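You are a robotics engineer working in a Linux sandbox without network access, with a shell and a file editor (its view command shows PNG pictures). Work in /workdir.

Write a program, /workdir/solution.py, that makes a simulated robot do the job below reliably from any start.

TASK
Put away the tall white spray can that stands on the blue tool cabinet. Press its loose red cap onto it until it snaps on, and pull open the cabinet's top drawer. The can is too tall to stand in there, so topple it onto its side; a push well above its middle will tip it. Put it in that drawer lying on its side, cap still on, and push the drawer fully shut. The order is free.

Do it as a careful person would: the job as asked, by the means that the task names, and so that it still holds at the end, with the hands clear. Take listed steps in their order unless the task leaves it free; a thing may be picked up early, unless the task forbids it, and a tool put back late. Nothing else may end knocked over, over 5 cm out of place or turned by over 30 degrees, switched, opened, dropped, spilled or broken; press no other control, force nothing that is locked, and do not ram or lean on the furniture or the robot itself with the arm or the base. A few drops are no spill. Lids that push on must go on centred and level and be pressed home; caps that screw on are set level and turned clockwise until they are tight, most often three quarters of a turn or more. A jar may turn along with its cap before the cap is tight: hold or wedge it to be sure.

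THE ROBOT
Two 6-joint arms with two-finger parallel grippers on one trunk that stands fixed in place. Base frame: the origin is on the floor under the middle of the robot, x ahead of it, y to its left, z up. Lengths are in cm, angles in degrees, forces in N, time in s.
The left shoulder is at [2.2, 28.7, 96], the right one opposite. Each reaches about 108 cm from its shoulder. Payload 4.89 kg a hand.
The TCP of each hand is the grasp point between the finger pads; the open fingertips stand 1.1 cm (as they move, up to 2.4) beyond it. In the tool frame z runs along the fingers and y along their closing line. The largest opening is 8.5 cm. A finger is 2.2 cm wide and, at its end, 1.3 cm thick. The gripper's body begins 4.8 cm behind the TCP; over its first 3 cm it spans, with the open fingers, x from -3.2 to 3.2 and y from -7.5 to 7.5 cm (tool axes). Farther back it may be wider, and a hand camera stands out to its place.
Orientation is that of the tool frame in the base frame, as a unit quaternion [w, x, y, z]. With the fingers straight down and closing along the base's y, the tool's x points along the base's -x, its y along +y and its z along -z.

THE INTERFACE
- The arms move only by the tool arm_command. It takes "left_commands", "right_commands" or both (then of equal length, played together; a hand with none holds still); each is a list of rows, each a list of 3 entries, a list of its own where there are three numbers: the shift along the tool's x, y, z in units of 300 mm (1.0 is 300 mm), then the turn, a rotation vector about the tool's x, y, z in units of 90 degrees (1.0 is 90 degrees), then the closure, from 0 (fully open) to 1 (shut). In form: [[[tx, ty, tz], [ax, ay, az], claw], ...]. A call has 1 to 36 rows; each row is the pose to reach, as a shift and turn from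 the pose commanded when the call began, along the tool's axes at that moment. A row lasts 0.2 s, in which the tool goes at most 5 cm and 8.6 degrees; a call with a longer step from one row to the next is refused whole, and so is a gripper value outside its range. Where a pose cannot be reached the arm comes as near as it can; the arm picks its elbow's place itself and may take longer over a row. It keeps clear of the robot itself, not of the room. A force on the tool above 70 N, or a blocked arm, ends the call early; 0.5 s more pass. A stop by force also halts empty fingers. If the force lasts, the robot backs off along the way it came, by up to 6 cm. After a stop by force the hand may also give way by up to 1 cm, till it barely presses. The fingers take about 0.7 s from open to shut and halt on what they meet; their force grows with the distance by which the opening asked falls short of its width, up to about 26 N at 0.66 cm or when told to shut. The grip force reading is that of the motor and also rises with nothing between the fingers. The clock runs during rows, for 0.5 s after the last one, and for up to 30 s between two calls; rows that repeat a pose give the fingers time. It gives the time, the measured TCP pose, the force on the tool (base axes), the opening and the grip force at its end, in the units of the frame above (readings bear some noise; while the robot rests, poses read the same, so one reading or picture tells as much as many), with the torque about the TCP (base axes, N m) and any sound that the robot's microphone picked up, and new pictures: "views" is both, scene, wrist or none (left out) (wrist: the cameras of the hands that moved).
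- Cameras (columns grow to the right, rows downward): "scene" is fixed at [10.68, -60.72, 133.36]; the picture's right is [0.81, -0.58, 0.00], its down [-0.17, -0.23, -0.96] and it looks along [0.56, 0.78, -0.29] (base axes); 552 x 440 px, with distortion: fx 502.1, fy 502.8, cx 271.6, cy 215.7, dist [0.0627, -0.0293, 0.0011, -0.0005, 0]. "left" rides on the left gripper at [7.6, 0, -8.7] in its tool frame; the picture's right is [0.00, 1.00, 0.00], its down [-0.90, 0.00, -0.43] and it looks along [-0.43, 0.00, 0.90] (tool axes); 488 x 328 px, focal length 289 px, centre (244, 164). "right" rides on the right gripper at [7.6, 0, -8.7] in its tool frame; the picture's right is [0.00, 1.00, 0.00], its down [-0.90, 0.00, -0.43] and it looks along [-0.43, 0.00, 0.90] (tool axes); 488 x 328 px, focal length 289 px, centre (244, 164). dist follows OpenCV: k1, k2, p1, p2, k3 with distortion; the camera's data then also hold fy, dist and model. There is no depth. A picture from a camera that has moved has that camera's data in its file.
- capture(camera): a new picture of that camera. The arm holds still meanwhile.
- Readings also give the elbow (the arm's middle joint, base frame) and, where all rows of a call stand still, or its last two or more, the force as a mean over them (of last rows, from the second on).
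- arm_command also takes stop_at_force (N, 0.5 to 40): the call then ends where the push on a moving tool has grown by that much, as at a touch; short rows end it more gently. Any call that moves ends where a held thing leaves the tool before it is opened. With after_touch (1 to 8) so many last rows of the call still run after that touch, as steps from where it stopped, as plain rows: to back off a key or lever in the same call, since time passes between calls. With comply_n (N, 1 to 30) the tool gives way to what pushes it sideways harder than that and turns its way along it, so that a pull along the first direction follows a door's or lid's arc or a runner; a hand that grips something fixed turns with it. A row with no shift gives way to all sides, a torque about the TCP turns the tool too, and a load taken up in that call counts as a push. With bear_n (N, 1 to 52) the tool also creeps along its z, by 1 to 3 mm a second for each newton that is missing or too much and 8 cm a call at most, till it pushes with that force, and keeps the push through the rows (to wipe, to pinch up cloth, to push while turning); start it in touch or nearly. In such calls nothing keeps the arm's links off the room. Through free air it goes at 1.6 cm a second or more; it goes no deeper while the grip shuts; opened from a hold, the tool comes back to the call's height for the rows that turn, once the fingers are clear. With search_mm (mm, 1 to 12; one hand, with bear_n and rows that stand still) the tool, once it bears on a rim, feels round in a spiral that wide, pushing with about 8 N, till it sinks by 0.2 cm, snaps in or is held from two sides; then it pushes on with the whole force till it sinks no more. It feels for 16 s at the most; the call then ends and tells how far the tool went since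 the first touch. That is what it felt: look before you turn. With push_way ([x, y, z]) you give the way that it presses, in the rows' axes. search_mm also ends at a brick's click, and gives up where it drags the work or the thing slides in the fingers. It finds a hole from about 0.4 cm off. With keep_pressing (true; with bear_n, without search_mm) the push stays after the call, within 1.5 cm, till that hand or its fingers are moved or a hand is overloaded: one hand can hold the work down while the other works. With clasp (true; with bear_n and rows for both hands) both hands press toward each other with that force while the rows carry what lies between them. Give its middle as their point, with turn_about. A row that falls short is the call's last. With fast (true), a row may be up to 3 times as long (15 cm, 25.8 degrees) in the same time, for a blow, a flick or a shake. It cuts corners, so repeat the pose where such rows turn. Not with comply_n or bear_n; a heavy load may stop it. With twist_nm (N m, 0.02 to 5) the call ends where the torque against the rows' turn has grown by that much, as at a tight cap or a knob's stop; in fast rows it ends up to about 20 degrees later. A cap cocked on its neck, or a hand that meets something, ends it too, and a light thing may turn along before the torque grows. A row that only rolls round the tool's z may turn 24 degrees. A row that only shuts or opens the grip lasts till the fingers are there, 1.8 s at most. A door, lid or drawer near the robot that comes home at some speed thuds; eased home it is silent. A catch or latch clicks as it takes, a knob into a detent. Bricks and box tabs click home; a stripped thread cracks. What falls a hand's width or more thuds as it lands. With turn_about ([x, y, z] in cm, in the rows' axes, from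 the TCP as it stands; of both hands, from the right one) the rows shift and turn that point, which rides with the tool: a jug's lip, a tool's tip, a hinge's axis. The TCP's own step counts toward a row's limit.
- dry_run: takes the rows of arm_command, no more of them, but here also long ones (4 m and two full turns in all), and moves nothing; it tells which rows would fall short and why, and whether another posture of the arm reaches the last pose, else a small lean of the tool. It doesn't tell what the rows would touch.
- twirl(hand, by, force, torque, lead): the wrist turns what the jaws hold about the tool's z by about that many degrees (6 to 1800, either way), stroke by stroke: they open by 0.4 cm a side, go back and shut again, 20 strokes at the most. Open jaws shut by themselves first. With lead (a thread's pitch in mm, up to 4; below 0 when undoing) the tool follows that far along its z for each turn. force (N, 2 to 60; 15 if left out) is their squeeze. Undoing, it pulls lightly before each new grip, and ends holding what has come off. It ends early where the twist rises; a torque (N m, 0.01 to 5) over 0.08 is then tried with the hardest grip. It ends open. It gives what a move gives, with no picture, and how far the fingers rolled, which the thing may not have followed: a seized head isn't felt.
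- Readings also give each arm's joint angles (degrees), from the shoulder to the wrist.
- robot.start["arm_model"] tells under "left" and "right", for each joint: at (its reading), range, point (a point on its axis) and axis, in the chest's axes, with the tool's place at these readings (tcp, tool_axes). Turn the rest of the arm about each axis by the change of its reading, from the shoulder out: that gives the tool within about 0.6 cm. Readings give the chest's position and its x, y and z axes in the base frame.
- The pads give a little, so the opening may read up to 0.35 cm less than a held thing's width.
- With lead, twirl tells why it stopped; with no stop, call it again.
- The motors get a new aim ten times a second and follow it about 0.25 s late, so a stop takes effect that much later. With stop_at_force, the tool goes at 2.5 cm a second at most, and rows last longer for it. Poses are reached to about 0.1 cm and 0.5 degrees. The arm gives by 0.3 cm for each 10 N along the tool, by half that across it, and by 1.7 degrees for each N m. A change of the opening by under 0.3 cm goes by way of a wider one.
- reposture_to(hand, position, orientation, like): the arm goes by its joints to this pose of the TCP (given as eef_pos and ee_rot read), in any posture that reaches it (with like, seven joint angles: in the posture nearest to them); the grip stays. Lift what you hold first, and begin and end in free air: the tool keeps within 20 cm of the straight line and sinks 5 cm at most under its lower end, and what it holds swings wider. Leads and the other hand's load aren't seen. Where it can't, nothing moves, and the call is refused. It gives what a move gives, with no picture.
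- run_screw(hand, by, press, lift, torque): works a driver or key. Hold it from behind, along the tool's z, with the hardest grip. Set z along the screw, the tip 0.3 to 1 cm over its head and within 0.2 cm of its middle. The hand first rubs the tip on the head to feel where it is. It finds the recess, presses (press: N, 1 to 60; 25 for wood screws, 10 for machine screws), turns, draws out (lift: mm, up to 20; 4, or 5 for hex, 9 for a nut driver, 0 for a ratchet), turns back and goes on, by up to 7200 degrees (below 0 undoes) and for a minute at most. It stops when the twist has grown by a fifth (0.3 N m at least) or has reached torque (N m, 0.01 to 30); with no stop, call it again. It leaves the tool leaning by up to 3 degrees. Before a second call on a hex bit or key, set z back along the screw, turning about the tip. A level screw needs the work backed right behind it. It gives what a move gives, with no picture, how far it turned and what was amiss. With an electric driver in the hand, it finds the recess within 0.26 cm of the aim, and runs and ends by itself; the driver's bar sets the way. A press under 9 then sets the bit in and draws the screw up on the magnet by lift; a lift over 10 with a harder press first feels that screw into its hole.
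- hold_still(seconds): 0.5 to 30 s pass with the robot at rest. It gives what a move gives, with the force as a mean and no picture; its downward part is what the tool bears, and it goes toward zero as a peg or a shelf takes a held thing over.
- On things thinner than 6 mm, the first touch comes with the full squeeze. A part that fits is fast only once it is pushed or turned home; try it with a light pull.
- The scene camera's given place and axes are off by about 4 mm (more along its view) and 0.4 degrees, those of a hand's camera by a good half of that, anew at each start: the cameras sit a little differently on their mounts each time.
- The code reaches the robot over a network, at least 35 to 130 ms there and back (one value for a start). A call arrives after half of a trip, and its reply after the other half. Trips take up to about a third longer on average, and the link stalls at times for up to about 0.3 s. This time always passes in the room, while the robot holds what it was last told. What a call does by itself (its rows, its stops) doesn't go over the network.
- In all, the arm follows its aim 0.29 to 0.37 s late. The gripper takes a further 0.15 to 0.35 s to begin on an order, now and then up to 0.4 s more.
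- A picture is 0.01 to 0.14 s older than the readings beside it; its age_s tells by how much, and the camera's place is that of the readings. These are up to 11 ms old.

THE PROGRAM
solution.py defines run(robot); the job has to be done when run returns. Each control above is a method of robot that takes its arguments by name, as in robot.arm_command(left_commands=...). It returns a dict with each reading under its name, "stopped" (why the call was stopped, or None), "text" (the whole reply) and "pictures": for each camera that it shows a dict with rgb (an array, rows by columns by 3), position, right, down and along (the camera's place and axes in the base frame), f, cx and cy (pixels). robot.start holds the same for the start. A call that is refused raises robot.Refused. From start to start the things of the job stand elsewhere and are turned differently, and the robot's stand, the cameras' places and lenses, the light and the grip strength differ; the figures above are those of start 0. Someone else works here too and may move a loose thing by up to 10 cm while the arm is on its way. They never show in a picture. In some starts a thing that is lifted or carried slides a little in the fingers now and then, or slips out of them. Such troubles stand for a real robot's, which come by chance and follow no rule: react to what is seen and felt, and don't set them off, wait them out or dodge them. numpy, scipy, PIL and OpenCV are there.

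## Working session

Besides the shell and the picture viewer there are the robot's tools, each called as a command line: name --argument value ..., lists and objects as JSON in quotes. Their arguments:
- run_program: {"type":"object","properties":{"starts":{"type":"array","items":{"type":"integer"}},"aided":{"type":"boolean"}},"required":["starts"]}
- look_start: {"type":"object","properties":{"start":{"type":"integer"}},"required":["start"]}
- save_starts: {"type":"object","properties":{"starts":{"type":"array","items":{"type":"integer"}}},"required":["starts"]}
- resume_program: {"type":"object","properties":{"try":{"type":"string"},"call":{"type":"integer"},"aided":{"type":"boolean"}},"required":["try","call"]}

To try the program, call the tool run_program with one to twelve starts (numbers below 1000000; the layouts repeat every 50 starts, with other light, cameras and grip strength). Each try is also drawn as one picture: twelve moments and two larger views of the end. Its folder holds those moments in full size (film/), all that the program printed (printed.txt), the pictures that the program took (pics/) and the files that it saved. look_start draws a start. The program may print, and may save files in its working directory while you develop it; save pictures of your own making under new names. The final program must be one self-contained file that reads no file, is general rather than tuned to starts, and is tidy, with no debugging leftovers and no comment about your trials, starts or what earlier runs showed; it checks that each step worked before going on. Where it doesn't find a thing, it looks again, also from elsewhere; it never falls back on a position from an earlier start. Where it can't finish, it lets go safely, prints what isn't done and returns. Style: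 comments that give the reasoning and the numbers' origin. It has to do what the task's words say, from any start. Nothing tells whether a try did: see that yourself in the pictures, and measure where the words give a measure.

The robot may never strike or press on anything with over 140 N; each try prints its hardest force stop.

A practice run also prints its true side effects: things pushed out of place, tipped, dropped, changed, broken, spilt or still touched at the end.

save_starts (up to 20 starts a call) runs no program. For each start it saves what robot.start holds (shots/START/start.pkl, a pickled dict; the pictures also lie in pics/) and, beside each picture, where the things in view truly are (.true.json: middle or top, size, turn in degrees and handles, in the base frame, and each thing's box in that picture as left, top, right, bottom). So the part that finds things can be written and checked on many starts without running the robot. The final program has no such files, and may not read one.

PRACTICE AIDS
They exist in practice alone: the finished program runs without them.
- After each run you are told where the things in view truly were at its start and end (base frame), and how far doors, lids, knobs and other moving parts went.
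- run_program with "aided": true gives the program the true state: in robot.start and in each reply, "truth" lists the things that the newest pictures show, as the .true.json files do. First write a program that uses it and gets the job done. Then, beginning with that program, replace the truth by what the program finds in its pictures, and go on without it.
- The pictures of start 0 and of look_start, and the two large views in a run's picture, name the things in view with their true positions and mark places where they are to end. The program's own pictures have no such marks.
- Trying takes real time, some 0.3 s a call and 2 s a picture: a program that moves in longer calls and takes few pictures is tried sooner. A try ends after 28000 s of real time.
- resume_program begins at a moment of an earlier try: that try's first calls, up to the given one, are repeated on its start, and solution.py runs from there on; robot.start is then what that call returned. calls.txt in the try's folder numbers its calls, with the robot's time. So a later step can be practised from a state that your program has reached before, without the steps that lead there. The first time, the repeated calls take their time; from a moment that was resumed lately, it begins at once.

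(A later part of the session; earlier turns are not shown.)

```bash
cd /workdir && ls && wc -l src/* dev/wrap.py && cat src/p1_head.py src/p2_see.py
```

```text
__pycache__
dev
pics
runs
shots
solution.py
src
start0
  103 src/p1_head.py
  336 src/p2_see.py
  199 src/p3_arm.py
  243 src/p4_plan.py
  474 src/p5_job.py
   62 dev/wrap.py
 1417 total
"""Cap the spray can, topple it, lay it in the tool cabinet's top drawer and shut that.

The hand cameras find the cabinet by its blue rim and the loose things by their outlines.
Each grip is chosen from many candidates with a model of the arms and of what is in the
way. Each step looks before it touches and checks afterwards; after a mishap the program
looks at the whole top again and goes on from what it finds there.

Lengths are in cm, angles in degrees, forces in N; places are in the base frame.
"""
import math
from dataclasses import dataclass
from itertools import product

import cv2
import numpy as np
from scipy.spatial.transform import Rotation

# The cabinet, measured by triangulation and by touch. Its own frame has the origin at the
# middle of the mat's front edge, u running into the cabinet and v to the left.
MAT_Z = 96.0            # the rubber mat on top
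RIM_Z = 96.9            # the blue rim round the mat
RIM_WIDTH = 0.9
MAT_DEPTH = 43.7
MAT_HALF = 33.2
FRONT_U = -1.0          # face of the shut drawer
LIP_U = -4.3            # front of the handle, an L-section whose lip hangs down
LIP_Z = 91.6            # middle of the lip
LIP_HEIGHT = 2.4
DRAWER_Z = 85.2         # the drawer's floor
DRAWER_TOP = 92.8
DRAWER_HALF = 29.5      # inside

# The loose things, measured in the same way.
RADIUS = 3.3            # of the can and of its cap
CAP_HEIGHT = 4.6
SEAT = 13.0             # the snapped-on cap's edge over the can's foot
NOZZLE = 16.2           # height of the bare can
CAN_HEIGHT = SEAT + CAP_HEIGHT
BALANCE = 7.8           # the can's centre of mass over its foot: it tips at a 23 degree lean

UP = np.array([0.0, 0.0, 1.0])
HANDS = ("right", "left")


class Setback(Exception):
    """A step did not go as planned; a fresh look may still save the job."""


def unit(vector):
    return vector / np.maximum(np.linalg.norm(vector, axis=-1, keepdims=True), 1e-9)


def heading(yaw):
    """The level unit vector (or vectors) that points along a yaw."""
    angle = np.radians(yaw)
    return np.stack([np.cos(angle), np.sin(angle), np.zeros_like(angle)], axis=-1)


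def yaw_of(vector):
    return math.degrees(math.atan2(vector[1], vector[0]))


def turn(axis, angle):
    return Rotation.from_rotvec(np.radians(angle) * np.asarray(axis, float)).as_matrix()


def ramp(value, low, high):
    return np.clip((value - low) / (high - low), 0.0, 1.0)


def box_gap(beyond):
    """Distance to a box, from how far a point is beyond its faces along each axis."""
    return np.linalg.norm(np.maximum(beyond, 0), axis=-1) + np.minimum(beyond.max(axis=-1), 0)


def tool_axes(yaw, tilt=0.0):
    """The tool with its jaws level and its camera looking along the yaw.

    At tilt 0 the fingers point down; a positive tilt swings them forward along the yaw.
    """
    return turn(UP, yaw) @ turn([0, -1, 0], tilt) @ np.diag([-1.0, 1.0, -1.0])


def tip_reach(opening):
    """How far the fingertips stand beyond the TCP: 1.1 when open, 2.4 when shut."""
    return 2.4 - 1.3 * (opening / 8.5) ** 2


@dataclass
class Cabinet:
    origin: np.ndarray      # on the floor
    yaw: float              # of the direction u
    drawn: float = 0.0      # how far the top drawer stands out

    @property
    def axes(self):
        return turn(UP, self.yaw)

    def place(self, u, v, z):
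        return self.origin + np.stack(np.broadcast_arrays(u, v, z), axis=-1) @ self.axes.T

    def local(self, points):
        return (points - self.origin) @ self.axes


# ---------------------------------------------------------------------------- seeing

SURE = 0.5              # a right fit scores 0.55 to 0.95, one on the wrong thing about 0.35


class View:
    """A hand camera's picture as maps (0 to 1) of the colours that matter."""

    def __init__(self, picture, tcp, tool, opening):
        self.eye = np.array(picture["position"], float)
        self.axes = np.array([picture[k] for k in ("right", "down", "along")], float)
        self.focal = picture["f"]
        self.middle = np.array([picture["cx"], picture["cy"]]) - 0.5   # as array indices
        rgb = cv2.GaussianBlur(picture["rgb"].astype(np.float32), (0, 0), 0.6)
        r, g, b = cv2.split(rgb)
        # Ratios, so that brightness and colour cast matter little. The cap's red stands at
        # 0.5 to 0.75 and the rim's blue near 0.6; orange has far more green than blue.
        excess = r - np.maximum(g, b)
        red = (ramp(excess / (r + 20), 0.22, 0.42) * ramp(excess, 12, 35)
               * ramp((g - b) / (r + 20), 0.24, 0.14))
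        blue = ramp((b - r) / (b + 20), 0.18, 0.38)
        # The mat and the black fingers always fill the darkest third of the picture. The
        # label and the steel are over twice as bright as they, even in the shade.
        grey = rgb.mean(axis=2)
        pale = ramp(grey / np.percentile(grey, 20), 1.7, 2.5) * (1 - red) * (1 - blue)
        self.maps = {"red": red, "blue": blue, "pale": pale, "solid": red + pale,
                     "dark": np.clip(1 - red - blue - pale, 0, 1)}
        self.clear = np.ones(grey.shape, np.float32)
        for side in (-1, 1):
            self.hide_finger(tcp, tool, opening, side)

    def hide_finger(self, tcp, tool, opening, side):
        tip, inner = tip_reach(opening), opening / 2
        pad = product((-1.2, 1.2), (inner - 0.1, inner + 1.4), (tip - 0.3, tip - 4.0))
        link = product((-1.6, 1.6), (inner + 0.4, inner + 3.2), (tip - 3.6, tip - 6.5))
        for box in (pad, link):
            self.hide(tcp + (np.array(list(box)) * [1, side, 1]) @ tool.T)

    def hide(self, points):
        """Leave out of all scores what the hull of these points covers."""
        hull = cv2.convexHull(np.clip(self.pixels(points), -5000, 5000).astype(np.int32))
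        cv2.fillConvexPoly(self.clear, hull, 0.0)
        cv2.polylines(self.clear, [hull], True, 0.0, 3)

    def without(self, things):
        """A copy of the view in which the things are hidden."""
        other = object.__new__(View)
        other.__dict__.update(self.__dict__, clear=self.clear.copy())
        for thing in things:
            other.hide(thing.hull(0.2))
        return other

    def pixels(self, points):
        seen = (points - self.eye) @ self.axes.T
        return self.middle + self.focal * seen[..., :2] / np.maximum(seen[..., 2:], 0.05)

    def read(self, colour, pixels):
        """A map's values at the pixels, and whether each of them is in plain view."""
        flat = pixels.reshape(-1, 2).astype(np.float32)
        # remap takes at most 32767 columns, so the list is folded into rows.
        folded = np.resize(flat, (-(-len(flat) // 256), 256, 2))
        return [cv2.remap(image, folded, None, cv2.INTER_LINEAR)
                .ravel()[:len(flat)].reshape(pixels.shape[:-1])
                for image in (self.maps[colour], self.clear)]

    def sample(self, colour, points):
        return self.read(colour, self.pixels(points))


def rim_sides():
    """For each side of the mat: points along it (u, v) and its outward normal."""
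    along = np.linspace(0.04, 0.96, 40)
    across, deep, one = (2 * along - 1) * MAT_HALF, along * MAT_DEPTH, np.ones(40)
    return [(np.c_[0 * one, across], (-1, 0)), (np.c_[MAT_DEPTH * one, across], (1, 0)),
            (np.c_[deep, MAT_HALF * one], (0, 1)), (np.c_[deep, -MAT_HALF * one], (0, -1))]


def find_cabinet(views):
    """The cabinet, as a blue rectangle with a dark inside, or None."""
    # A plan of the room at the rim's height, 1 cm to a pixel.
    xs, ys = np.arange(-40.0, 200), np.arange(-120.0, 120)
    plane = np.stack(np.broadcast_arrays(xs[None], ys[:, None], RIM_Z), axis=-1)
    plans = {}
    for colour in ("blue", "dark"):
        values = np.max([np.prod(view.sample(colour, plane), axis=0) for view in views], axis=0)
        plans[colour] = cv2.dilate(values, np.ones((3, 3))) if colour == "blue" else values
    best, cabinet = 0.0, None
    for yaw in range(-66, 67, 2):
        axes, total = turn(UP, yaw)[:2, :2], 0.0
        for colour, offset in (("blue", 0.5), ("dark", -3.0)):
            spots = np.concatenate([p + offset * np.array(n) for p, n in rim_sides()]) @ axes.T
            stencil = np.zeros((121, 121), np.float32)
            np.add.at(stencil, tuple(np.rint(spots[:, ::-1] + 60).astype(int).T), 0.5 / len(spots))
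            total = total + cv2.matchTemplate(plans[colour], stencil, cv2.TM_CCORR)
        row, column = np.unravel_index(total.argmax(), total.shape)
        if total.max() > best:
            best, cabinet = total.max(), Cabinet(np.array([xs[column + 60], ys[row + 60], 0]), yaw)
    if best < 0.55:
        return None
    for span in (3.0, 1.5, 1.0):
        cabinet = cabinet and fit_rim(views, cabinet, span)
    return cabinet


def fit_rim(views, cabinet, span):
    """Shift and turn the cabinet onto the edges from mat to rim, sought within the span."""
    offsets = np.linspace(-span, span, 61)
    rows, misses = [], []
    for view, (spots, normal) in product(views, rim_sides()):
        normal = np.array(normal)
        # From outside the rim's top hides the mat's edge; from inside its foot is seen.
        outside = (cabinet.local(view.eye)[:2] - spots[0]) @ normal > 0
        lines = spots[:, None] + offsets[:, None] * normal
        points = cabinet.place(lines[..., 0], lines[..., 1], RIM_Z if outside else MAT_Z)
        blue, clear = view.sample("blue", points)
        dark, _ = view.sample("dark", points)
        for spot, b, d, c in zip(spots, blue, dark, clear):
            first = np.argmax(b > 0.5)
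            if c.min() > 0.9 and first > 3 and d[:first].mean() > 0.7:
                rows.append([*normal, spot[0] * normal[1] - spot[1] * normal[0]])
                misses.append(offsets[first] - span / 60)
    rows, misses = np.array(rows).reshape(-1, 3), np.array(misses)
    if np.abs(rows[:, :2]).sum(axis=0).min() < 15:
        return None
    weight = np.ones(len(misses))
    for _ in range(5):
        shift = np.linalg.lstsq(rows * weight[:, None], misses * weight, rcond=None)[0]
        weight = 1 / np.hypot(1, (rows @ shift - misses) / 0.3)
    return Cabinet(cabinet.place(shift[0], shift[1], 0.0), cabinet.yaw + math.degrees(shift[2]))


@dataclass(frozen=True)
class Shape:
    """A round thing: its outline as (height, radius) rings and the colours of its side."""
    rings: tuple
    colour: str         # the map in which the whole thing stands out from the mat
    bands: tuple        # (height, map)
    bulk: tuple         # (bottom, top, radius) of the cylinders that the hands keep out of

    @property
    def length(self):
        return self.rings[-1][0]


LABEL = ((0.8, "red"), (3.0, "solid"), (6.5, "pale"), (9.0, "pale"), (11.5, "pale"))
BARE = Shape(((0, RADIUS), (12.8, RADIUS), (14.5, 1.7), (NOZZLE, 0.8)), "solid", LABEL,
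             ((0, 14.0, RADIUS), (14.0, NOZZLE, 1.8)))
CAPPED = Shape(((0, RADIUS), (CAN_HEIGHT - 0.3, RADIUS), (CAN_HEIGHT, RADIUS - 0.3)), "solid",
               LABEL + ((14.2, "red"), (16.4, "red")), ((0, CAN_HEIGHT, RADIUS),))
CAP = Shape(((0, RADIUS), (CAP_HEIGHT - 0.3, RADIUS), (CAP_HEIGHT, RADIUS - 0.3)), "red",
            ((0.8, "red"), (2.3, "red"), (3.8, "red")), ((0, CAP_HEIGHT, RADIUS),))
# The dish's outer wall mirrors the mat and the oil bottle is as black as the mat, so the
# one is known by its mouth and the other by its small red screw cap. The bottle's bulk
# takes in its 11.7 by 5.8 body however that is turned.
DISH = Shape(((4.0, 7.4), (4.2, 7.4)), "pale", ((4.1, "pale"),), ((0, 4.2, 7.5),))
BOTTLE = Shape(((20.4, 2.0), (22.6, 2.0)), "red", ((21.0, "red"), (22.0, "red")),
               ((0, 17.0, 6.2), (17.0, 19.5, 4.5), (19.5, 22.6, 2.2)))


@dataclass(eq=False)
class Thing:
    shape: Shape
    foot: np.ndarray
    axis: np.ndarray
    score: float = 0.0

    @property
    def upright(self):
        return self.axis[2] > 0.9

    @property
    def middle(self):
        return self.at(self.shape.length / 2)

    def at(self, height):
        return self.foot + height * self.axis

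    def distance(self, points):
        """From the points to the thing's bulk; below 0 inside it."""
        offset = points - self.foot
        height = offset @ self.axis
        out = np.sqrt(np.maximum((offset ** 2).sum(axis=-1) - height ** 2, 0))
        gaps = [box_gap(np.stack([out - r, np.maximum(bottom - height, height - top)], axis=-1))
                for bottom, top, r in self.shape.bulk]
        return np.min(gaps, axis=0)

    def hull(self, margin=0.0):
        first = unit(np.cross(self.axis, [0.36, 0.48, 0.8]))
        circle = heading(np.arange(0.0, 360, 12))[:, :2] @ [first, np.cross(self.axis, first)]
        return np.concatenate([self.at(h) + (r + margin) * circle for h, r in self.shape.rings])


def colour_match(views, shape, feet, axes):
    """For many poses at once: how well the side's colours fit, less clutter beside it."""
    radius = shape.rings[0][1]
    angles = np.radians([-55, -20, 20, 55])[:, None]
    total, count = 0.0, 0.0
    for view in views:
        side = unit(np.cross(axes, view.eye - feet))[:, None]
        front = np.cross(side, axes[:, None])
        facing = 0.85 * radius * (np.cos(angles) * front + np.sin(angles) * side)
        beside = (radius + 1.2) * np.array([[-1], [1]]) * side
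        for height, colour in shape.bands:
            centres = (feet + height * axes)[:, None]
            value, clear = view.sample(colour, centres + facing)
            total, count = total + (value * clear).sum(axis=1), count + clear.sum(axis=1)
            value, clear = view.sample(shape.colour, centres + beside)
            total = total - 0.7 * (value * clear).sum(axis=1)
    # Counting part of what is hidden as a miss favours poses that are seen in full.
    return total / (0.8 * count + 0.2 * len(angles) * len(shape.bands) * len(views))


def outline_match(views, thing, blur):
    """How sharply the thing's colour ends at its outline, within about `blur` cm."""
    total, count = 0.0, 0.0
    for view in views:
        ring = cv2.convexHull(view.pixels(thing.hull()).astype(np.float32))[:, 0]
        edges = np.roll(ring, -1, axis=0) - ring
        lengths = np.linalg.norm(edges, axis=1)
        ends = np.cumsum(lengths)
        stations = (np.arange(64) + 0.5) / 64 * ends[-1]
        edge = np.searchsorted(ends, stations)
        along = unit(edges[edge])
        spots = ring[edge] + along * (stations - ends[edge] + lengths[edge])[:, None]
        outward = along[:, ::-1] * [1, -1]
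        reach = blur * view.focal / np.linalg.norm(thing.middle - view.eye) + 1.0
        steps = reach * np.array([-1, -0.6, -0.25, 0.25, 0.6, 1])[:, None, None]
        value, clear = view.read(thing.shape.colour, spots + steps * outward)
        clear = clear.min(axis=0)
        total += (value[:3].mean(axis=0) - value[3:].mean(axis=0)) @ clear
        count += clear.sum()
    return total / (0.85 * count + 0.15 * 64 * len(views))


def refine(views, posed, freedoms, blurs=(1.0, 0.4, 0.15)):
    """Climb to the best outline. `posed` makes a Thing of so many numbers, each about in cm."""
    values = np.zeros(freedoms)
    moves = np.concatenate([np.eye(freedoms), -np.eye(freedoms)])
    for blur in blurs:
        best = outline_match(views, posed(values), blur)
        for _ in range(25):
            trials = values + 0.35 * blur * moves
            scores = [outline_match(views, posed(trial), blur) for trial in trials]
            if max(scores) <= best:
                break
            best, values = max(scores), trials[np.argmax(scores)]
    thing = posed(values)
    colours = colour_match(views, thing.shape, thing.foot[None], thing.axis[None])[0]
    thing.score = (outline_match(views, thing, 0.4) + colours) / 2
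    return thing


def resting(shape, middle, yaw):
    """The thing at rest over a point of its support: upright, or lying along a yaw."""
    if yaw is None:
        return Thing(shape, middle, UP)
    axis = heading(yaw)
    return Thing(shape, middle + RADIUS * UP - shape.length / 2 * axis, axis)


def search(views, shape, spots, lying=False):
    """The best fit of a shape that rests over one of the spots."""
    yaws = np.arange(0.0, 360, 15) if lying else [None]
    poses = [resting(shape, spots, yaw) for yaw in yaws]
    scores = np.array([colour_match(views, shape, p.foot, np.tile(p.axis, (len(spots), 1)))
                       for p in poses])
    found = []
    for _ in range(3):
        k, i = np.unravel_index(scores.argmax(), scores.shape)
        if found and scores[k, i] < 0.3:
            break

        def posed(v, spot=spots[i], yaw=yaws[k]):
            return resting(shape, spot + [v[0], v[1], 0], yaw + 8 * v[2] if lying else None)

        found.append(refine(views, posed, 3 if lying else 2))
        # The next candidate must be elsewhere, or lie the other way round.
        alike = [not lying or heading(yaw) @ heading(yaws[k]) > 0 for yaw in yaws]
        scores[np.ix_(alike, np.linalg.norm(spots - spots[i], axis=1) < 4)] = -1
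    return max(found, key=lambda thing: thing.score)


def grid(cabinet, u_from, u_to, half, z, step):
    u, v = np.meshgrid(np.arange(u_from, u_to, step), np.arange(-half, half, step))
    return cabinet.place(u.ravel(), v.ravel(), z)


def mat_spots(cabinet, step, margin=2.5):
    return grid(cabinet, margin, MAT_DEPTH - margin, MAT_HALF - margin, MAT_Z, step)


def find_again(view, thing, others):
    """The thing in a close view, sought within 2 cm of where it was, or None."""
    views = [view.without(hiding(view, thing, others))]
    lying = not thing.upright
    spot = thing.middle - RADIUS * UP if lying else thing.foot

    def posed(v):
        yaw = yaw_of(thing.axis) + 8 * v[2] if lying else None
        return resting(thing.shape, spot + [v[0], v[1], 0], yaw)

    found = refine(views, posed, 3 if lying else 2)
    near = np.linalg.norm(found.middle - thing.middle) < 2 and found.axis @ thing.axis > 0.96
    return found if near and found.score > SURE else None


def fit_held(view, thing, tool):
    """A held thing's pose: it can slide along the pads and turn about the closing line."""
    def posed(v):
        axis = turn(tool[:, 1], 15 * v[2]) @ thing.axis
        middle = thing.middle + v[0] * tool[:, 0] + v[1] * tool[:, 2]
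        return Thing(thing.shape, middle - thing.shape.length / 2 * axis, axis)

    return refine([view], posed, 3)


def hiding(view, thing, others):
    """Those of the others that stand nearer to the camera than the thing."""
    reach = np.linalg.norm((thing.foot - view.eye)[:2])
    return [other for other in others if other is not thing and other.shape is not BOTTLE
            and np.linalg.norm((other.foot - view.eye)[:2]) < reach]


def measure_drawer(view, cabinet):
    """How far the top drawer stands out, or None: its handle is the first pale strip."""
    drawn = np.arange(-1.5, 39, 0.1)
    points = cabinet.place(FRONT_U - drawn, np.arange(-26.0, 27, 2)[:, None], DRAWER_TOP)
    pale, clear = view.sample("pale", points)
    # The middle value across the drawer is blind to the can, which covers a third at most.
    seen = clear.sum(axis=0) >= 8
    share = (pale * clear).sum(axis=0) / np.maximum(clear.sum(axis=0), 1)
    strip = np.convolve(seen & (share > 0.7), np.ones(15), "valid") == 15
    first = strip.argmax()
    return float(drawn[first]) if strip.any() and first > 0 and seen[first - 1] else None
```

```bash
cd /workdir && cat src/p3_arm.py src/p4_plan.py
```

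```text
# ---------------------------------------------------------------------------- the arms

# Link lengths, from the joints' points in robot.start["arm_model"].
UPPER_ARM, FOREARM, WRIST_SIDE, WRIST_LINK, HAND_LENGTH = 42.5, 39.2, 13.4, 10.0, 24.2
# The joints' ranges less about 6 degrees; the elbow also keeps off the stretched-out pose.
JOINT_LOW = np.array([-164, -89, 16, -60, -164, -169])
JOINT_HIGH = np.array([164, 106, 158, 267, 164, 169])
OPEN = 8.5
ARM_BALLS = 16          # the first so many balls of an arm's model are its links, not its hand


def hand_balls(opening):
    """Balls (x, y, z, radius) in the tool frame that cover the gripper and its camera."""
    tip, inner = tip_reach(opening), opening / 2
    finger = [(0, inner + 0.65, tip - 1.0, 1.25), (0, inner + 0.65, tip - 2.7, 1.3),
              (0, inner + 1.2, tip - 4.8, 1.9), (0, 3.2 + inner / 2.5, -6.5, 2.7),
              (0, 3.8, -9.5, 2.9)]
    body = [(0, 0, -8.5, 3.7), (0, 0, -12.5, 4.3), (0, 0, -17.5, 4.4),
            (8.2, 0, -9.8, 2.4), (5.0, 0, -11.0, 2.0), (-4.6, 0, -10.0, 2.8)]
    return np.array(finger + [(x, -y, z, r) for x, y, z, r in finger] + body, float)


class Arm:
    """One arm: its geometry, its readings and the calls that move it."""

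    def __init__(self, robot, hand):
        self.robot, self.hand = robot, hand
        self.mirror = np.array([1.0, 1.0 if hand == "left" else -1.0, 1.0])
        self.base = (np.array(robot.start["arm_model"][hand]["point"][0])
                     + robot.start["chest position"])
        self.reading = robot.start
        self.aim = self.pose        # the pose commanded last, from which the rows count
        self.width = OPEN           # the opening commanded last
        self.load = None            # the Thing in the fingers, in the tool frame
        self.source = None          # the pose at which that was picked up
        self.home = None            # joints at which the arm waits and looks

    # Geometry. The formulas are those of the left arm; the right is its mirror image.

    def solve(self, tcp, tool, flipped=False):
        """The six joint angles for poses (any leading shape), and which are within range."""
        ahead = tool[..., 2] * self.mirror
        wrist = (tcp - self.base) * self.mirror - HAND_LENGTH * ahead
        spread = np.maximum(np.hypot(wrist[..., 0], wrist[..., 1]), WRIST_SIDE)
        swing = np.degrees(np.arctan2(wrist[..., 1], wrist[..., 0]) + np.arcsin(WRIST_SIDE / spread))
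        radial, outward = heading(swing), heading(swing + 90)
        sign = -1 if flipped else 1
        bend = sign * np.arccos(np.clip(-(ahead * outward).sum(axis=-1), -1, 1))
        link = sign * unit(np.cross(ahead, outward))
        end = wrist - WRIST_LINK * link
        out, up = (end * radial).sum(axis=-1), end[..., 2]
        cosine = np.clip((out ** 2 + up ** 2 - UPPER_ARM ** 2 - FOREARM ** 2)
                         / (2 * UPPER_ARM * FOREARM), -1, 1)
        elbow = np.arccos(cosine)
        lift = np.arctan2(out, up) - np.arctan2(FOREARM * np.sin(elbow), UPPER_ARM + FOREARM * cosine)
        pitch = lift + elbow - np.arctan2(-link[..., 2], (link * radial).sum(axis=-1))
        across = tool[..., 0] * self.mirror
        roll = np.arctan2((np.cross(link, across) * ahead).sum(axis=-1), -(link * across).sum(axis=-1))
        joints = np.degrees(np.stack([-np.radians(swing), lift, elbow, pitch, bend, roll], axis=-1))
        joints[..., 3] = (joints[..., 3] + 76) % 360 - 76
        # The wrist is singular where its bend is 0.
        usable = ((joints > JOINT_LOW) & (joints < JOINT_HIGH)).all(axis=-1) & (abs(joints[..., 4]) > 25)
        return joints, usable

    def chain(self, joints):
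        """For rows of joint angles: TCPs, tool axes and the centres of the links' balls."""
        _, lift, elbow, pitch, bend, roll = np.radians(joints).T[..., None]
        radial, outward = heading(-joints[:, 0]), heading(90 - joints[:, 0])
        knee = UPPER_ARM * (np.sin(lift) * radial + np.cos(lift) * UP)
        end = knee + FOREARM * (np.sin(lift + elbow) * radial + np.cos(lift + elbow) * UP)
        link = np.cos(lift + elbow - pitch) * radial - np.sin(lift + elbow - pitch) * UP
        ahead = np.sin(bend) * np.cross(outward, link) - np.cos(bend) * outward
        across = (np.sin(roll) * np.cross(ahead, link) - np.cos(roll) * link) * self.mirror
        side = -WRIST_SIDE * outward
        wrist = end + side + WRIST_LINK * link
        centres = ([0 * knee] + [side + k * knee for k in (0, 0.25, 0.5, 0.75, 1)]
                   + [knee + k * (end - knee) for k in (0, 0.2, 0.4, 0.6, 0.8, 1)]
                   + [end + side / 2, end + side - 2 * link, wrist - 2 * ahead, wrist + 2 * ahead])
        tcp = (wrist + HAND_LENGTH * ahead) * self.mirror + self.base
        ahead = ahead * self.mirror
        tool = np.stack([across, np.cross(ahead, across), ahead], axis=-1)
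        return tcp, tool, np.stack(centres, axis=1) * self.mirror + self.base

    def balls(self, joints, opening, load=None):
        """Centres and radii of balls that cover the arm, its hand and what that holds."""
        tcp, tool, centres = self.chain(joints)
        radii = [8.0, 7.5, 6.5, 6.5, 6.5, 7.0, 7.0, 5.5, 5.0, 5.0, 5.0, 6.0, 5.0, 5.5, 5.5, 5.0]
        hand = hand_balls(opening)
        if load is not None:
            # Balls 0.5 cm wider than the thing reach nearly to the edges of its ends.
            heights = np.linspace(2.3, load.shape.length - 2.3, int(load.shape.length // 3))
            hand = np.vstack([hand] + [[*load.at(h), RADIUS + 0.5] for h in heights])
        riding = tcp[:, None] + np.einsum("nij,kj->nki", tool, hand[:, :3])
        return np.concatenate([centres, riding], axis=1), np.r_[radii, hand[:, 3]]

    # Readings.

    @property
    def pose(self):
        w, x, y, z = self.reading[self.hand + "_ee_rot"]
        return (np.array(self.reading[self.hand + "_eef_pos"], float),
                Rotation.from_quat([x, y, z, w]).as_matrix())

    @property
    def flipped(self):
        return self.reading[self.hand + "_joint angles"][5] < 0

    @property
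    def joints(self):
        return self.solve(*self.aim, self.flipped)[0]

    @property
    def opening(self):
        return self.reading[self.hand + "_opening"]

    def heard(self, sound):
        return any(line.startswith("heard") and sound in line
                   for line in self.reading["text"].splitlines())

    def held(self):
        """The load in the base frame."""
        tcp, tool = self.pose
        return Thing(self.load.shape, tcp + tool @ self.load.foot, tool @ self.load.axis)

    def note_load(self, thing):
        tcp, tool = self.pose
        self.load = Thing(thing.shape, (thing.foot - tcp) @ tool, thing.axis @ tool)

    def look(self):
        picture = self.robot.capture(camera=self.hand)["pictures"][self.hand]
        return View(picture, *self.pose, self.opening)

    def weigh(self):
        """The mean downward force on the tool."""
        self.reading = self.robot.hold_still(seconds=1.5)
        return -self.reading[self.hand + "_contact_force"][2]

    # Motion.

    def move(self, poses, step=4.5, touch=None):
        """Go straight from pose to pose, `step` cm a row.

        With `touch` the move ends where the push has grown by that force, and the result
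        tells whether it did. Any other early end is a Setback.
        """
        rows, (tcp, tool) = [], self.aim
        for next_tcp, next_tool in poses:
            spin = Rotation.from_matrix(tool.T @ next_tool).as_rotvec()
            count = max(1, math.ceil(max(np.linalg.norm(next_tcp - tcp) / step,
                                         np.degrees(np.linalg.norm(spin)) / 8.3)))
            rows += [(tcp + k * (next_tcp - tcp), tool @ Rotation.from_rotvec(k * spin).as_matrix())
                     for k in np.arange(1, count + 1) / count]
            tcp, tool = next_tcp, next_tool
        for first in range(0, len(rows), 36):
            if self.send(rows[first:first + 36], touch):
                return True
        return False

    def send(self, rows, touch):
        tcp, tool = self.aim
        commands = [[((p - tcp) @ tool / 30).tolist(),
                     (Rotation.from_matrix(tool.T @ axes).as_rotvec(degrees=True) / 90).tolist(),
                     1 - self.width / OPEN] for p, axes in rows]
        options = {"stop_at_force": touch} if touch else {}
        self.reading = self.robot.arm_command(**{self.hand + "_commands": commands}, **options)
        stopped = self.reading["stopped"]
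        miss = np.linalg.norm(self.pose[0] - rows[-1][0])
        twist = np.degrees(Rotation.from_matrix(self.pose[1].T @ rows[-1][1]).magnitude())
        # After a stop the commanded pose is where the tool got to. Counting on from the
        # reading also takes out whatever small errors have gathered.
        self.aim = self.pose if stopped or miss > 0.4 or twist > 1.2 else rows[-1]
        if self.load is not None and self.opening < 2 * RADIUS - 1.5:
            self.load = None
            raise Setback("the thing is no longer in the fingers")
        if stopped and not (touch and "as much as was asked" in stopped):
            raise Setback(f"the {self.hand} arm stopped: {stopped}")
        if not stopped and (miss > 2.0 or twist > 5):
            raise Setback(f"the {self.hand} arm fell short of its pose")
        return bool(stopped)

    def shift(self, vector, step=4.5, touch=None):
        return self.move([(self.aim[0] + vector, self.aim[1])], step, touch)

    def jaws(self, width):
        self.width = width
        self.move([self.aim])

    def reposture(self, joints):
        """Go by the joints, which alone can take the wrist through its singular pose."""
        tcp, tool, _ = self.chain(joints[None])
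        x, y, z, w = Rotation.from_matrix(tool[0]).as_quat().tolist()
        self.reading = self.robot.reposture_to(hand=self.hand, position=tcp[0].tolist(),
                                               orientation=[w, x, y, z],
                                               like=np.insert(joints, 2, 0.0).tolist())
        self.aim = self.pose
        if self.reading["stopped"] or np.abs(self.joints - joints).max() > 10:
            raise Setback(f"the {self.hand} arm did not reach its other posture")


# ---------------------------------------------------------------------------- planning

ENOUGH = 0.8            # the least clearance that is accepted: twice the cameras' error
AMPLE = 4.0             # more clearance than this earns nothing
STAND_OFF = 9.0         # the hand looks from this far behind a grip, its tips clear of the thing
FAR = 500.0


def furniture(cabinet):
    """The cabinet as boxes (u from, u to, v from, v to, z from, z to)."""
    half, back, face = MAT_HALF + RIM_WIDTH, MAT_DEPTH + RIM_WIDTH, FRONT_U - cabinet.drawn
    return np.array([
        (FRONT_U, back, -half, half, 0, MAT_Z),
        (FRONT_U, 0, -half, half, 0, RIM_Z), (MAT_DEPTH, back, -half, half, 0, RIM_Z),
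        (0, back, -half, -MAT_HALF, 0, RIM_Z), (0, back, MAT_HALF, half, 0, RIM_Z),
        (LIP_U, 0, -half, half, 0, DRAWER_Z - 1.8),                     # the lower handles
        (LIP_U - cabinet.drawn, face, -half, half, LIP_Z - LIP_HEIGHT / 2, DRAWER_TOP),
        (face, face + 2.0, -half, half, DRAWER_Z - 1.6, DRAWER_TOP),    # the drawer's front
        (face, 0, -half, half, DRAWER_Z - 1.6, DRAWER_Z),
        (face, 0, -half, -DRAWER_HALF, DRAWER_Z, DRAWER_TOP),
        (face, 0, DRAWER_HALF, half, DRAWER_Z, DRAWER_TOP)])


# The arms keep near the cabinet: a wall stands behind it, another 48 cm to its left and a
# shelf 35 cm to its right. These boxes, in the cabinet's frame, leave 2 cm or more to spare.
SURROUNDINGS = np.array([(47, FAR, -FAR, FAR, 0, FAR), (-FAR, FAR, 78, FAR, 0, FAR),
                         (-3, FAR, -FAR, -67, 0, FAR)])
PLATFORM = np.array([(-15, 16, -62, 62, 0, 80)])    # the arms stand on it; in the base frame


def boxes_gap(points, boxes):
    points = points[..., None, :]
    return box_gap(np.maximum(boxes[:, ::2] - points, points - boxes[:, 1::2])).min(axis=-1)


def balls_gap(centres, radii, other_centres, other_radii):
    spans = np.linalg.norm(centres[:, :, None] - other_centres[:, None], axis=-1)
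    return (spans - radii[:, None] - other_radii).min(axis=(1, 2))


@dataclass
class Carry:
    """A way to move a thing: the tool's poses where it takes it and where it leaves it."""
    score: float
    arm: Arm
    pick: tuple
    place: tuple


class Planner:
    """What is known of the scene, and the search for poses and paths that keep clear of it."""

    def __init__(self, arms):
        self.arms = arms
        self.cabinet = None
        self.things = []

    def clearance(self, arm, joints, opening, ignore=(), load=None, cabinet=None):
        """For rows of joint angles: the room between the arm and everything else."""
        centres, radii = arm.balls(joints, opening, load)
        other = next(a for a in self.arms if a is not arm)
        other_centres, other_radii = other.balls(other.joints[None], OPEN)
        hand = slice(ARM_BALLS, None)
        # The balls overstate the robot's own parts, hence the allowance for those.
        gaps = [balls_gap(centres[:, 3:], radii[3:], other_centres, other_radii) + 1.0,
                balls_gap(centres[:, hand], radii[hand], centres[:, :11], radii[:11]) + 2.5,
                (boxes_gap(centres[:, 6:], PLATFORM) - radii[6:]).min(axis=1) + 1.0]
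        cabinet = cabinet or self.cabinet
        if cabinet:
            local = cabinet.local(centres[:, 3:])
            # The furniture stays put and is known to 0.3 cm, so room to it counts double.
            gaps.append(2 * (boxes_gap(local, furniture(cabinet)) - radii[3:]).min(axis=1))
            gaps.append((boxes_gap(local, SURROUNDINGS) - radii[3:]).min(axis=1))
        gaps += [(thing.distance(centres[:, 8:]) - radii[8:]).min(axis=1)
                 for thing in self.things if thing not in ignore]
        return np.min(gaps, axis=0)

    def rate(self, arm, stages, opening, ignore=(), load=None, flipped=False, cabinet=None):
        """Score candidates, given as stages of (TCPs, tools); -inf where one is unusable."""
        solved = [arm.solve(tcps, tools, flipped) for tcps, tools in stages]
        joints = np.array([j for j, _ in solved])
        usable = np.all([ok for _, ok in solved], axis=0)
        usable &= np.ptp(joints, axis=0).max(axis=1) < 120      # no joint passes its end
        room = np.where(usable, AMPLE, -np.inf)
        for stage in joints:
            left = room >= ENOUGH
            if left.any():
                gaps = self.clearance(arm, stage[left], opening, ignore, load, cabinet)
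                room[left] = np.minimum(room[left], gaps)
        stretch = np.maximum(35 - joints[..., 2].min(axis=0), 0) / 20
        return np.where(room >= ENOUGH, room - stretch - abs(joints[0, :, 5]) / 400, -np.inf)

    def free_ground(self, points, ignore):
        """From points on the mat to the nearest other thing or the rim."""
        u, v, _ = np.moveaxis(self.cabinet.local(points), -1, 0)
        gaps = [u, MAT_DEPTH - u, MAT_HALF - abs(v)]
        gaps += [thing.distance(points + 2 * UP) for thing in self.things if thing not in ignore]
        return np.min(gaps, axis=0)

    def carry(self, thing, grips, spots, costs, ignore=(), rise=4.0, arms=None, pitched=False):
        """The best Carry of the thing to one of the spots, or None.

        A grip is (TCP, tool, cost); a spot is where the thing's middle shall be. The hand
        comes down on it from `rise` above. With `pitched` it also turns by a right angle
        about its closing line, from its tilt to the opposite one.
        """
        tcps, tools, grip_costs = (np.array(column) for column in zip(*grips))
        turns = np.arange(-180.0, 180, 15)
        spins = np.array([turn(UP, angle) for angle in turns])
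        best = None
        for arm in arms or self.arms:
            backs = [(tcps - k * STAND_OFF * tools[..., 2], tools) for k in (0, 0.5, 1)]
            picks = self.rate(arm, backs + [(tcps + 2.5 * UP, tools)], OPEN, [thing]) - grip_costs
            tried = set()
            for g in np.argsort(-picks):
                if picks[g] == -np.inf or (best and picks[g] <= best.score):
                    break
                tcp, tool = tcps[g], tools[g]
                # Grips that differ only by their yaw leave the same places open.
                kind = tuple(np.round(np.r_[tool[2], thing.axis @ tool], 2))
                if kind in tried:
                    continue
                tried.add(kind)
                pitch = turn(tool[:, 1], math.copysign(90, tool[2, 0])) if pitched else np.eye(3)
                motions = np.tile(spins @ pitch, (len(spots), 1, 1))
                ends = np.repeat(spots, len(spins), axis=0) + motions @ (tcp - thing.middle)
                axes = motions @ tool
                load = Thing(thing.shape, (thing.foot - tcp) @ tool, thing.axis @ tool)
                away = [(ends - k * STAND_OFF * axes[..., 2], axes) for k in (0, 0.5, 1)]
                places = np.minimum(
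                    self.rate(arm, away, OPEN, [thing, *ignore]),
                    self.rate(arm, [(ends + k * UP, axes) for k in (2.5, rise)], 2 * RADIUS,
                              [thing, *ignore], load))
                places -= np.repeat(costs, len(spins)) + np.tile(abs(turns), len(spots)) / 300
                p = places.argmax()
                score = min(picks[g], places[p] - grip_costs[g])
                if score > (best.score if best else -np.inf):
                    best = Carry(score, arm, (tcp, tool), (ends[p], axes[p]))
        return best

    def push(self, can, foot):
        """The best way to topple the can if it stood at the foot: (score, arm, way, tool).

        The can needs a free lane to fall in and a place where it can be picked up again.
        """
        yaws = np.arange(-180.0, 180, 10)
        ways = heading(yaws)
        # It turns about its far edge, so its top lands a radius and a length away. The
        # lane widens by 8 degrees a side for a crooked fall.
        lengths = np.linspace(5.0, CAN_HEIGHT + 1.0, 6)
        lanes = self.free_ground(foot + lengths[:, None, None] * ways, [can])
        lanes = (lanes - RADIUS - 0.14 * lengths[:, None]).min(axis=0)
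        yaws, ways, lanes = yaws[lanes > 0.5], ways[lanes > 0.5], lanes[lanes > 0.5]
        best = (-np.inf, None, None, None)
        if len(yaws) == 0:
            return best
        # The foot skids back a little, which leaves the grip 9 cm along the lane.
        grips = foot + 9.0 * ways + (RADIUS - 0.3) * UP
        regrip = np.full(len(yaws), -np.inf)
        for arm, about, tilt in product(self.arms, (0, 180), (0, 15, -15)):
            tools = np.array([tool_axes(yaw + about, tilt) for yaw in yaws])
            stages = [(grips - k * STAND_OFF * tools[..., 2], tools) for k in (0, 1)]
            regrip = np.maximum(regrip, self.rate(arm, stages, OPEN, [can]) - abs(tilt) / 30)
        for arm, (about, tilt) in product(self.arms, ((0, 0), (0, 15), (0, 30), (180, 0), (180, -15))):
            tools = np.array([tool_axes(yaw + about, tilt) for yaw in yaws])
            above, start, end = push_poses(foot, ways, tools)
            stages = [(p, tools) for p in (start, (start + end) / 2, end, end + 3 * UP)]
            scores = np.minimum(self.rate(arm, stages, PUSH_WIDTH, [can]),
                                self.rate(arm, [(above, tools)], OPEN, [can]))
            scores = np.min([scores, regrip, lanes], axis=0) - abs(tilt) / 100 - about / 600
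            k = scores.argmax()
            if scores[k] > best[0]:
                best = (scores[k], arm, ways[k], tools[k])
        return best

    def raised(self, arm, joints, height):
        """Joints for the same tool axes at the height, nearer the base if out of reach."""
        (tcp,), (tool,), _ = arm.chain(joints[None])
        inward = unit((arm.base - tcp) * [1, 1, 0])
        for back in (0, 3, 6, 10, 15):
            spot = tcp + back * inward + max(height - tcp[2], 0) * UP
            found, usable = arm.solve(spot, tool, joints[4] < 0)
            if usable and abs(found - joints).max() < 120:
                return found
        return joints

    def path(self, arm, goal, ignore=()):
        """Rows of poses from where the arm is to the goal's joints, clear of the scene.

        An empty hand keeps well away from everything, since things may have been moved. A
        load stays low, where a slip does the least harm.
        """
        start, loaded = arm.joints, arm.load is not None
        wanted, step = (AMPLE, 3.0) if loaded else (2 * AMPLE, 4.4)
        routes = [[start, goal]]
        for height in MAT_Z + np.array([8, 12, 17, 22, 27, 32, 38]):
            up, down = self.raised(arm, start, height), self.raised(arm, goal, height)
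            routes += [[start, up, down, goal], [start, up, goal], [start, down, goal]]
            if arm.home is not None and not loaded and not arm.flipped:
                routes.append([start, up, arm.home, down, goal])
        opening = 2 * RADIUS if loaded else arm.width
        least = min(ENOUGH, self.clearance(arm, np.array([start, goal]), opening, ignore, arm.load).min() - 0.3)
        best, chosen = np.inf, None
        for route in routes:
            joints = spaced(arm, route, step)
            room = self.clearance(arm, joints, opening, ignore, arm.load)
            cost = (np.maximum(wanted - room, 0) ** 2).sum() + 0.5 * len(joints)
            if room.min() >= least and cost < best:
                best, chosen = cost, joints
        if chosen is None:
            raise Setback(f"no clear path for the {arm.hand} arm")
        return list(zip(*arm.chain(chosen)[:2]))


def spaced(arm, route, step):
    """Joints along a route, a row of at most `step` cm and 8 degrees apart."""
    rows, fine = [], np.linspace(0, 1, 25)
    for start, end in zip(route, route[1:]):
        tcps, tools, _ = arm.chain(start + fine[:, None] * (end - start))
        cosines = (np.einsum("nij,nij->n", tools[1:], tools[:-1]) - 1) / 2
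        turns = np.degrees(np.arccos(np.clip(cosines, -1, 1))) / (1.8 * step)
        effort = np.r_[0, np.cumsum(np.maximum(np.linalg.norm(np.diff(tcps, axis=0), axis=1) / step, turns))]
        if effort[-1] > 0.01:
            marks = np.linspace(0, effort[-1], math.ceil(effort[-1]) + 1)[1:]
            rows += list(start + np.interp(marks, effort, fine)[:, None] * (end - start))
    return np.array(rows or [route[-1]])


# The can is pushed with the fingers a little apart: their two edges cradle it like a V and
# keep it from veering. They touch it 6 cm above its middle, where it tips and does not slide.
PUSH_WIDTH = 2.5
PUSH_HEIGHT = 14.8


def push_poses(foot, way, tool):
    """The TCP for the last look, at the start of the push and at its end."""
    front = tip_reach(PUSH_WIDTH) * tool[..., 2] + 1.1 * way       # 1.1: half a finger's width
    contact = foot + PUSH_HEIGHT * UP - (RADIUS - 0.25) * way - front
    start = contact - 2.0 * way
    # At that height the can reaches its tipping lean after 6.5 cm.
    return start + 6.0 * UP, start, contact + 8.5 * way
```

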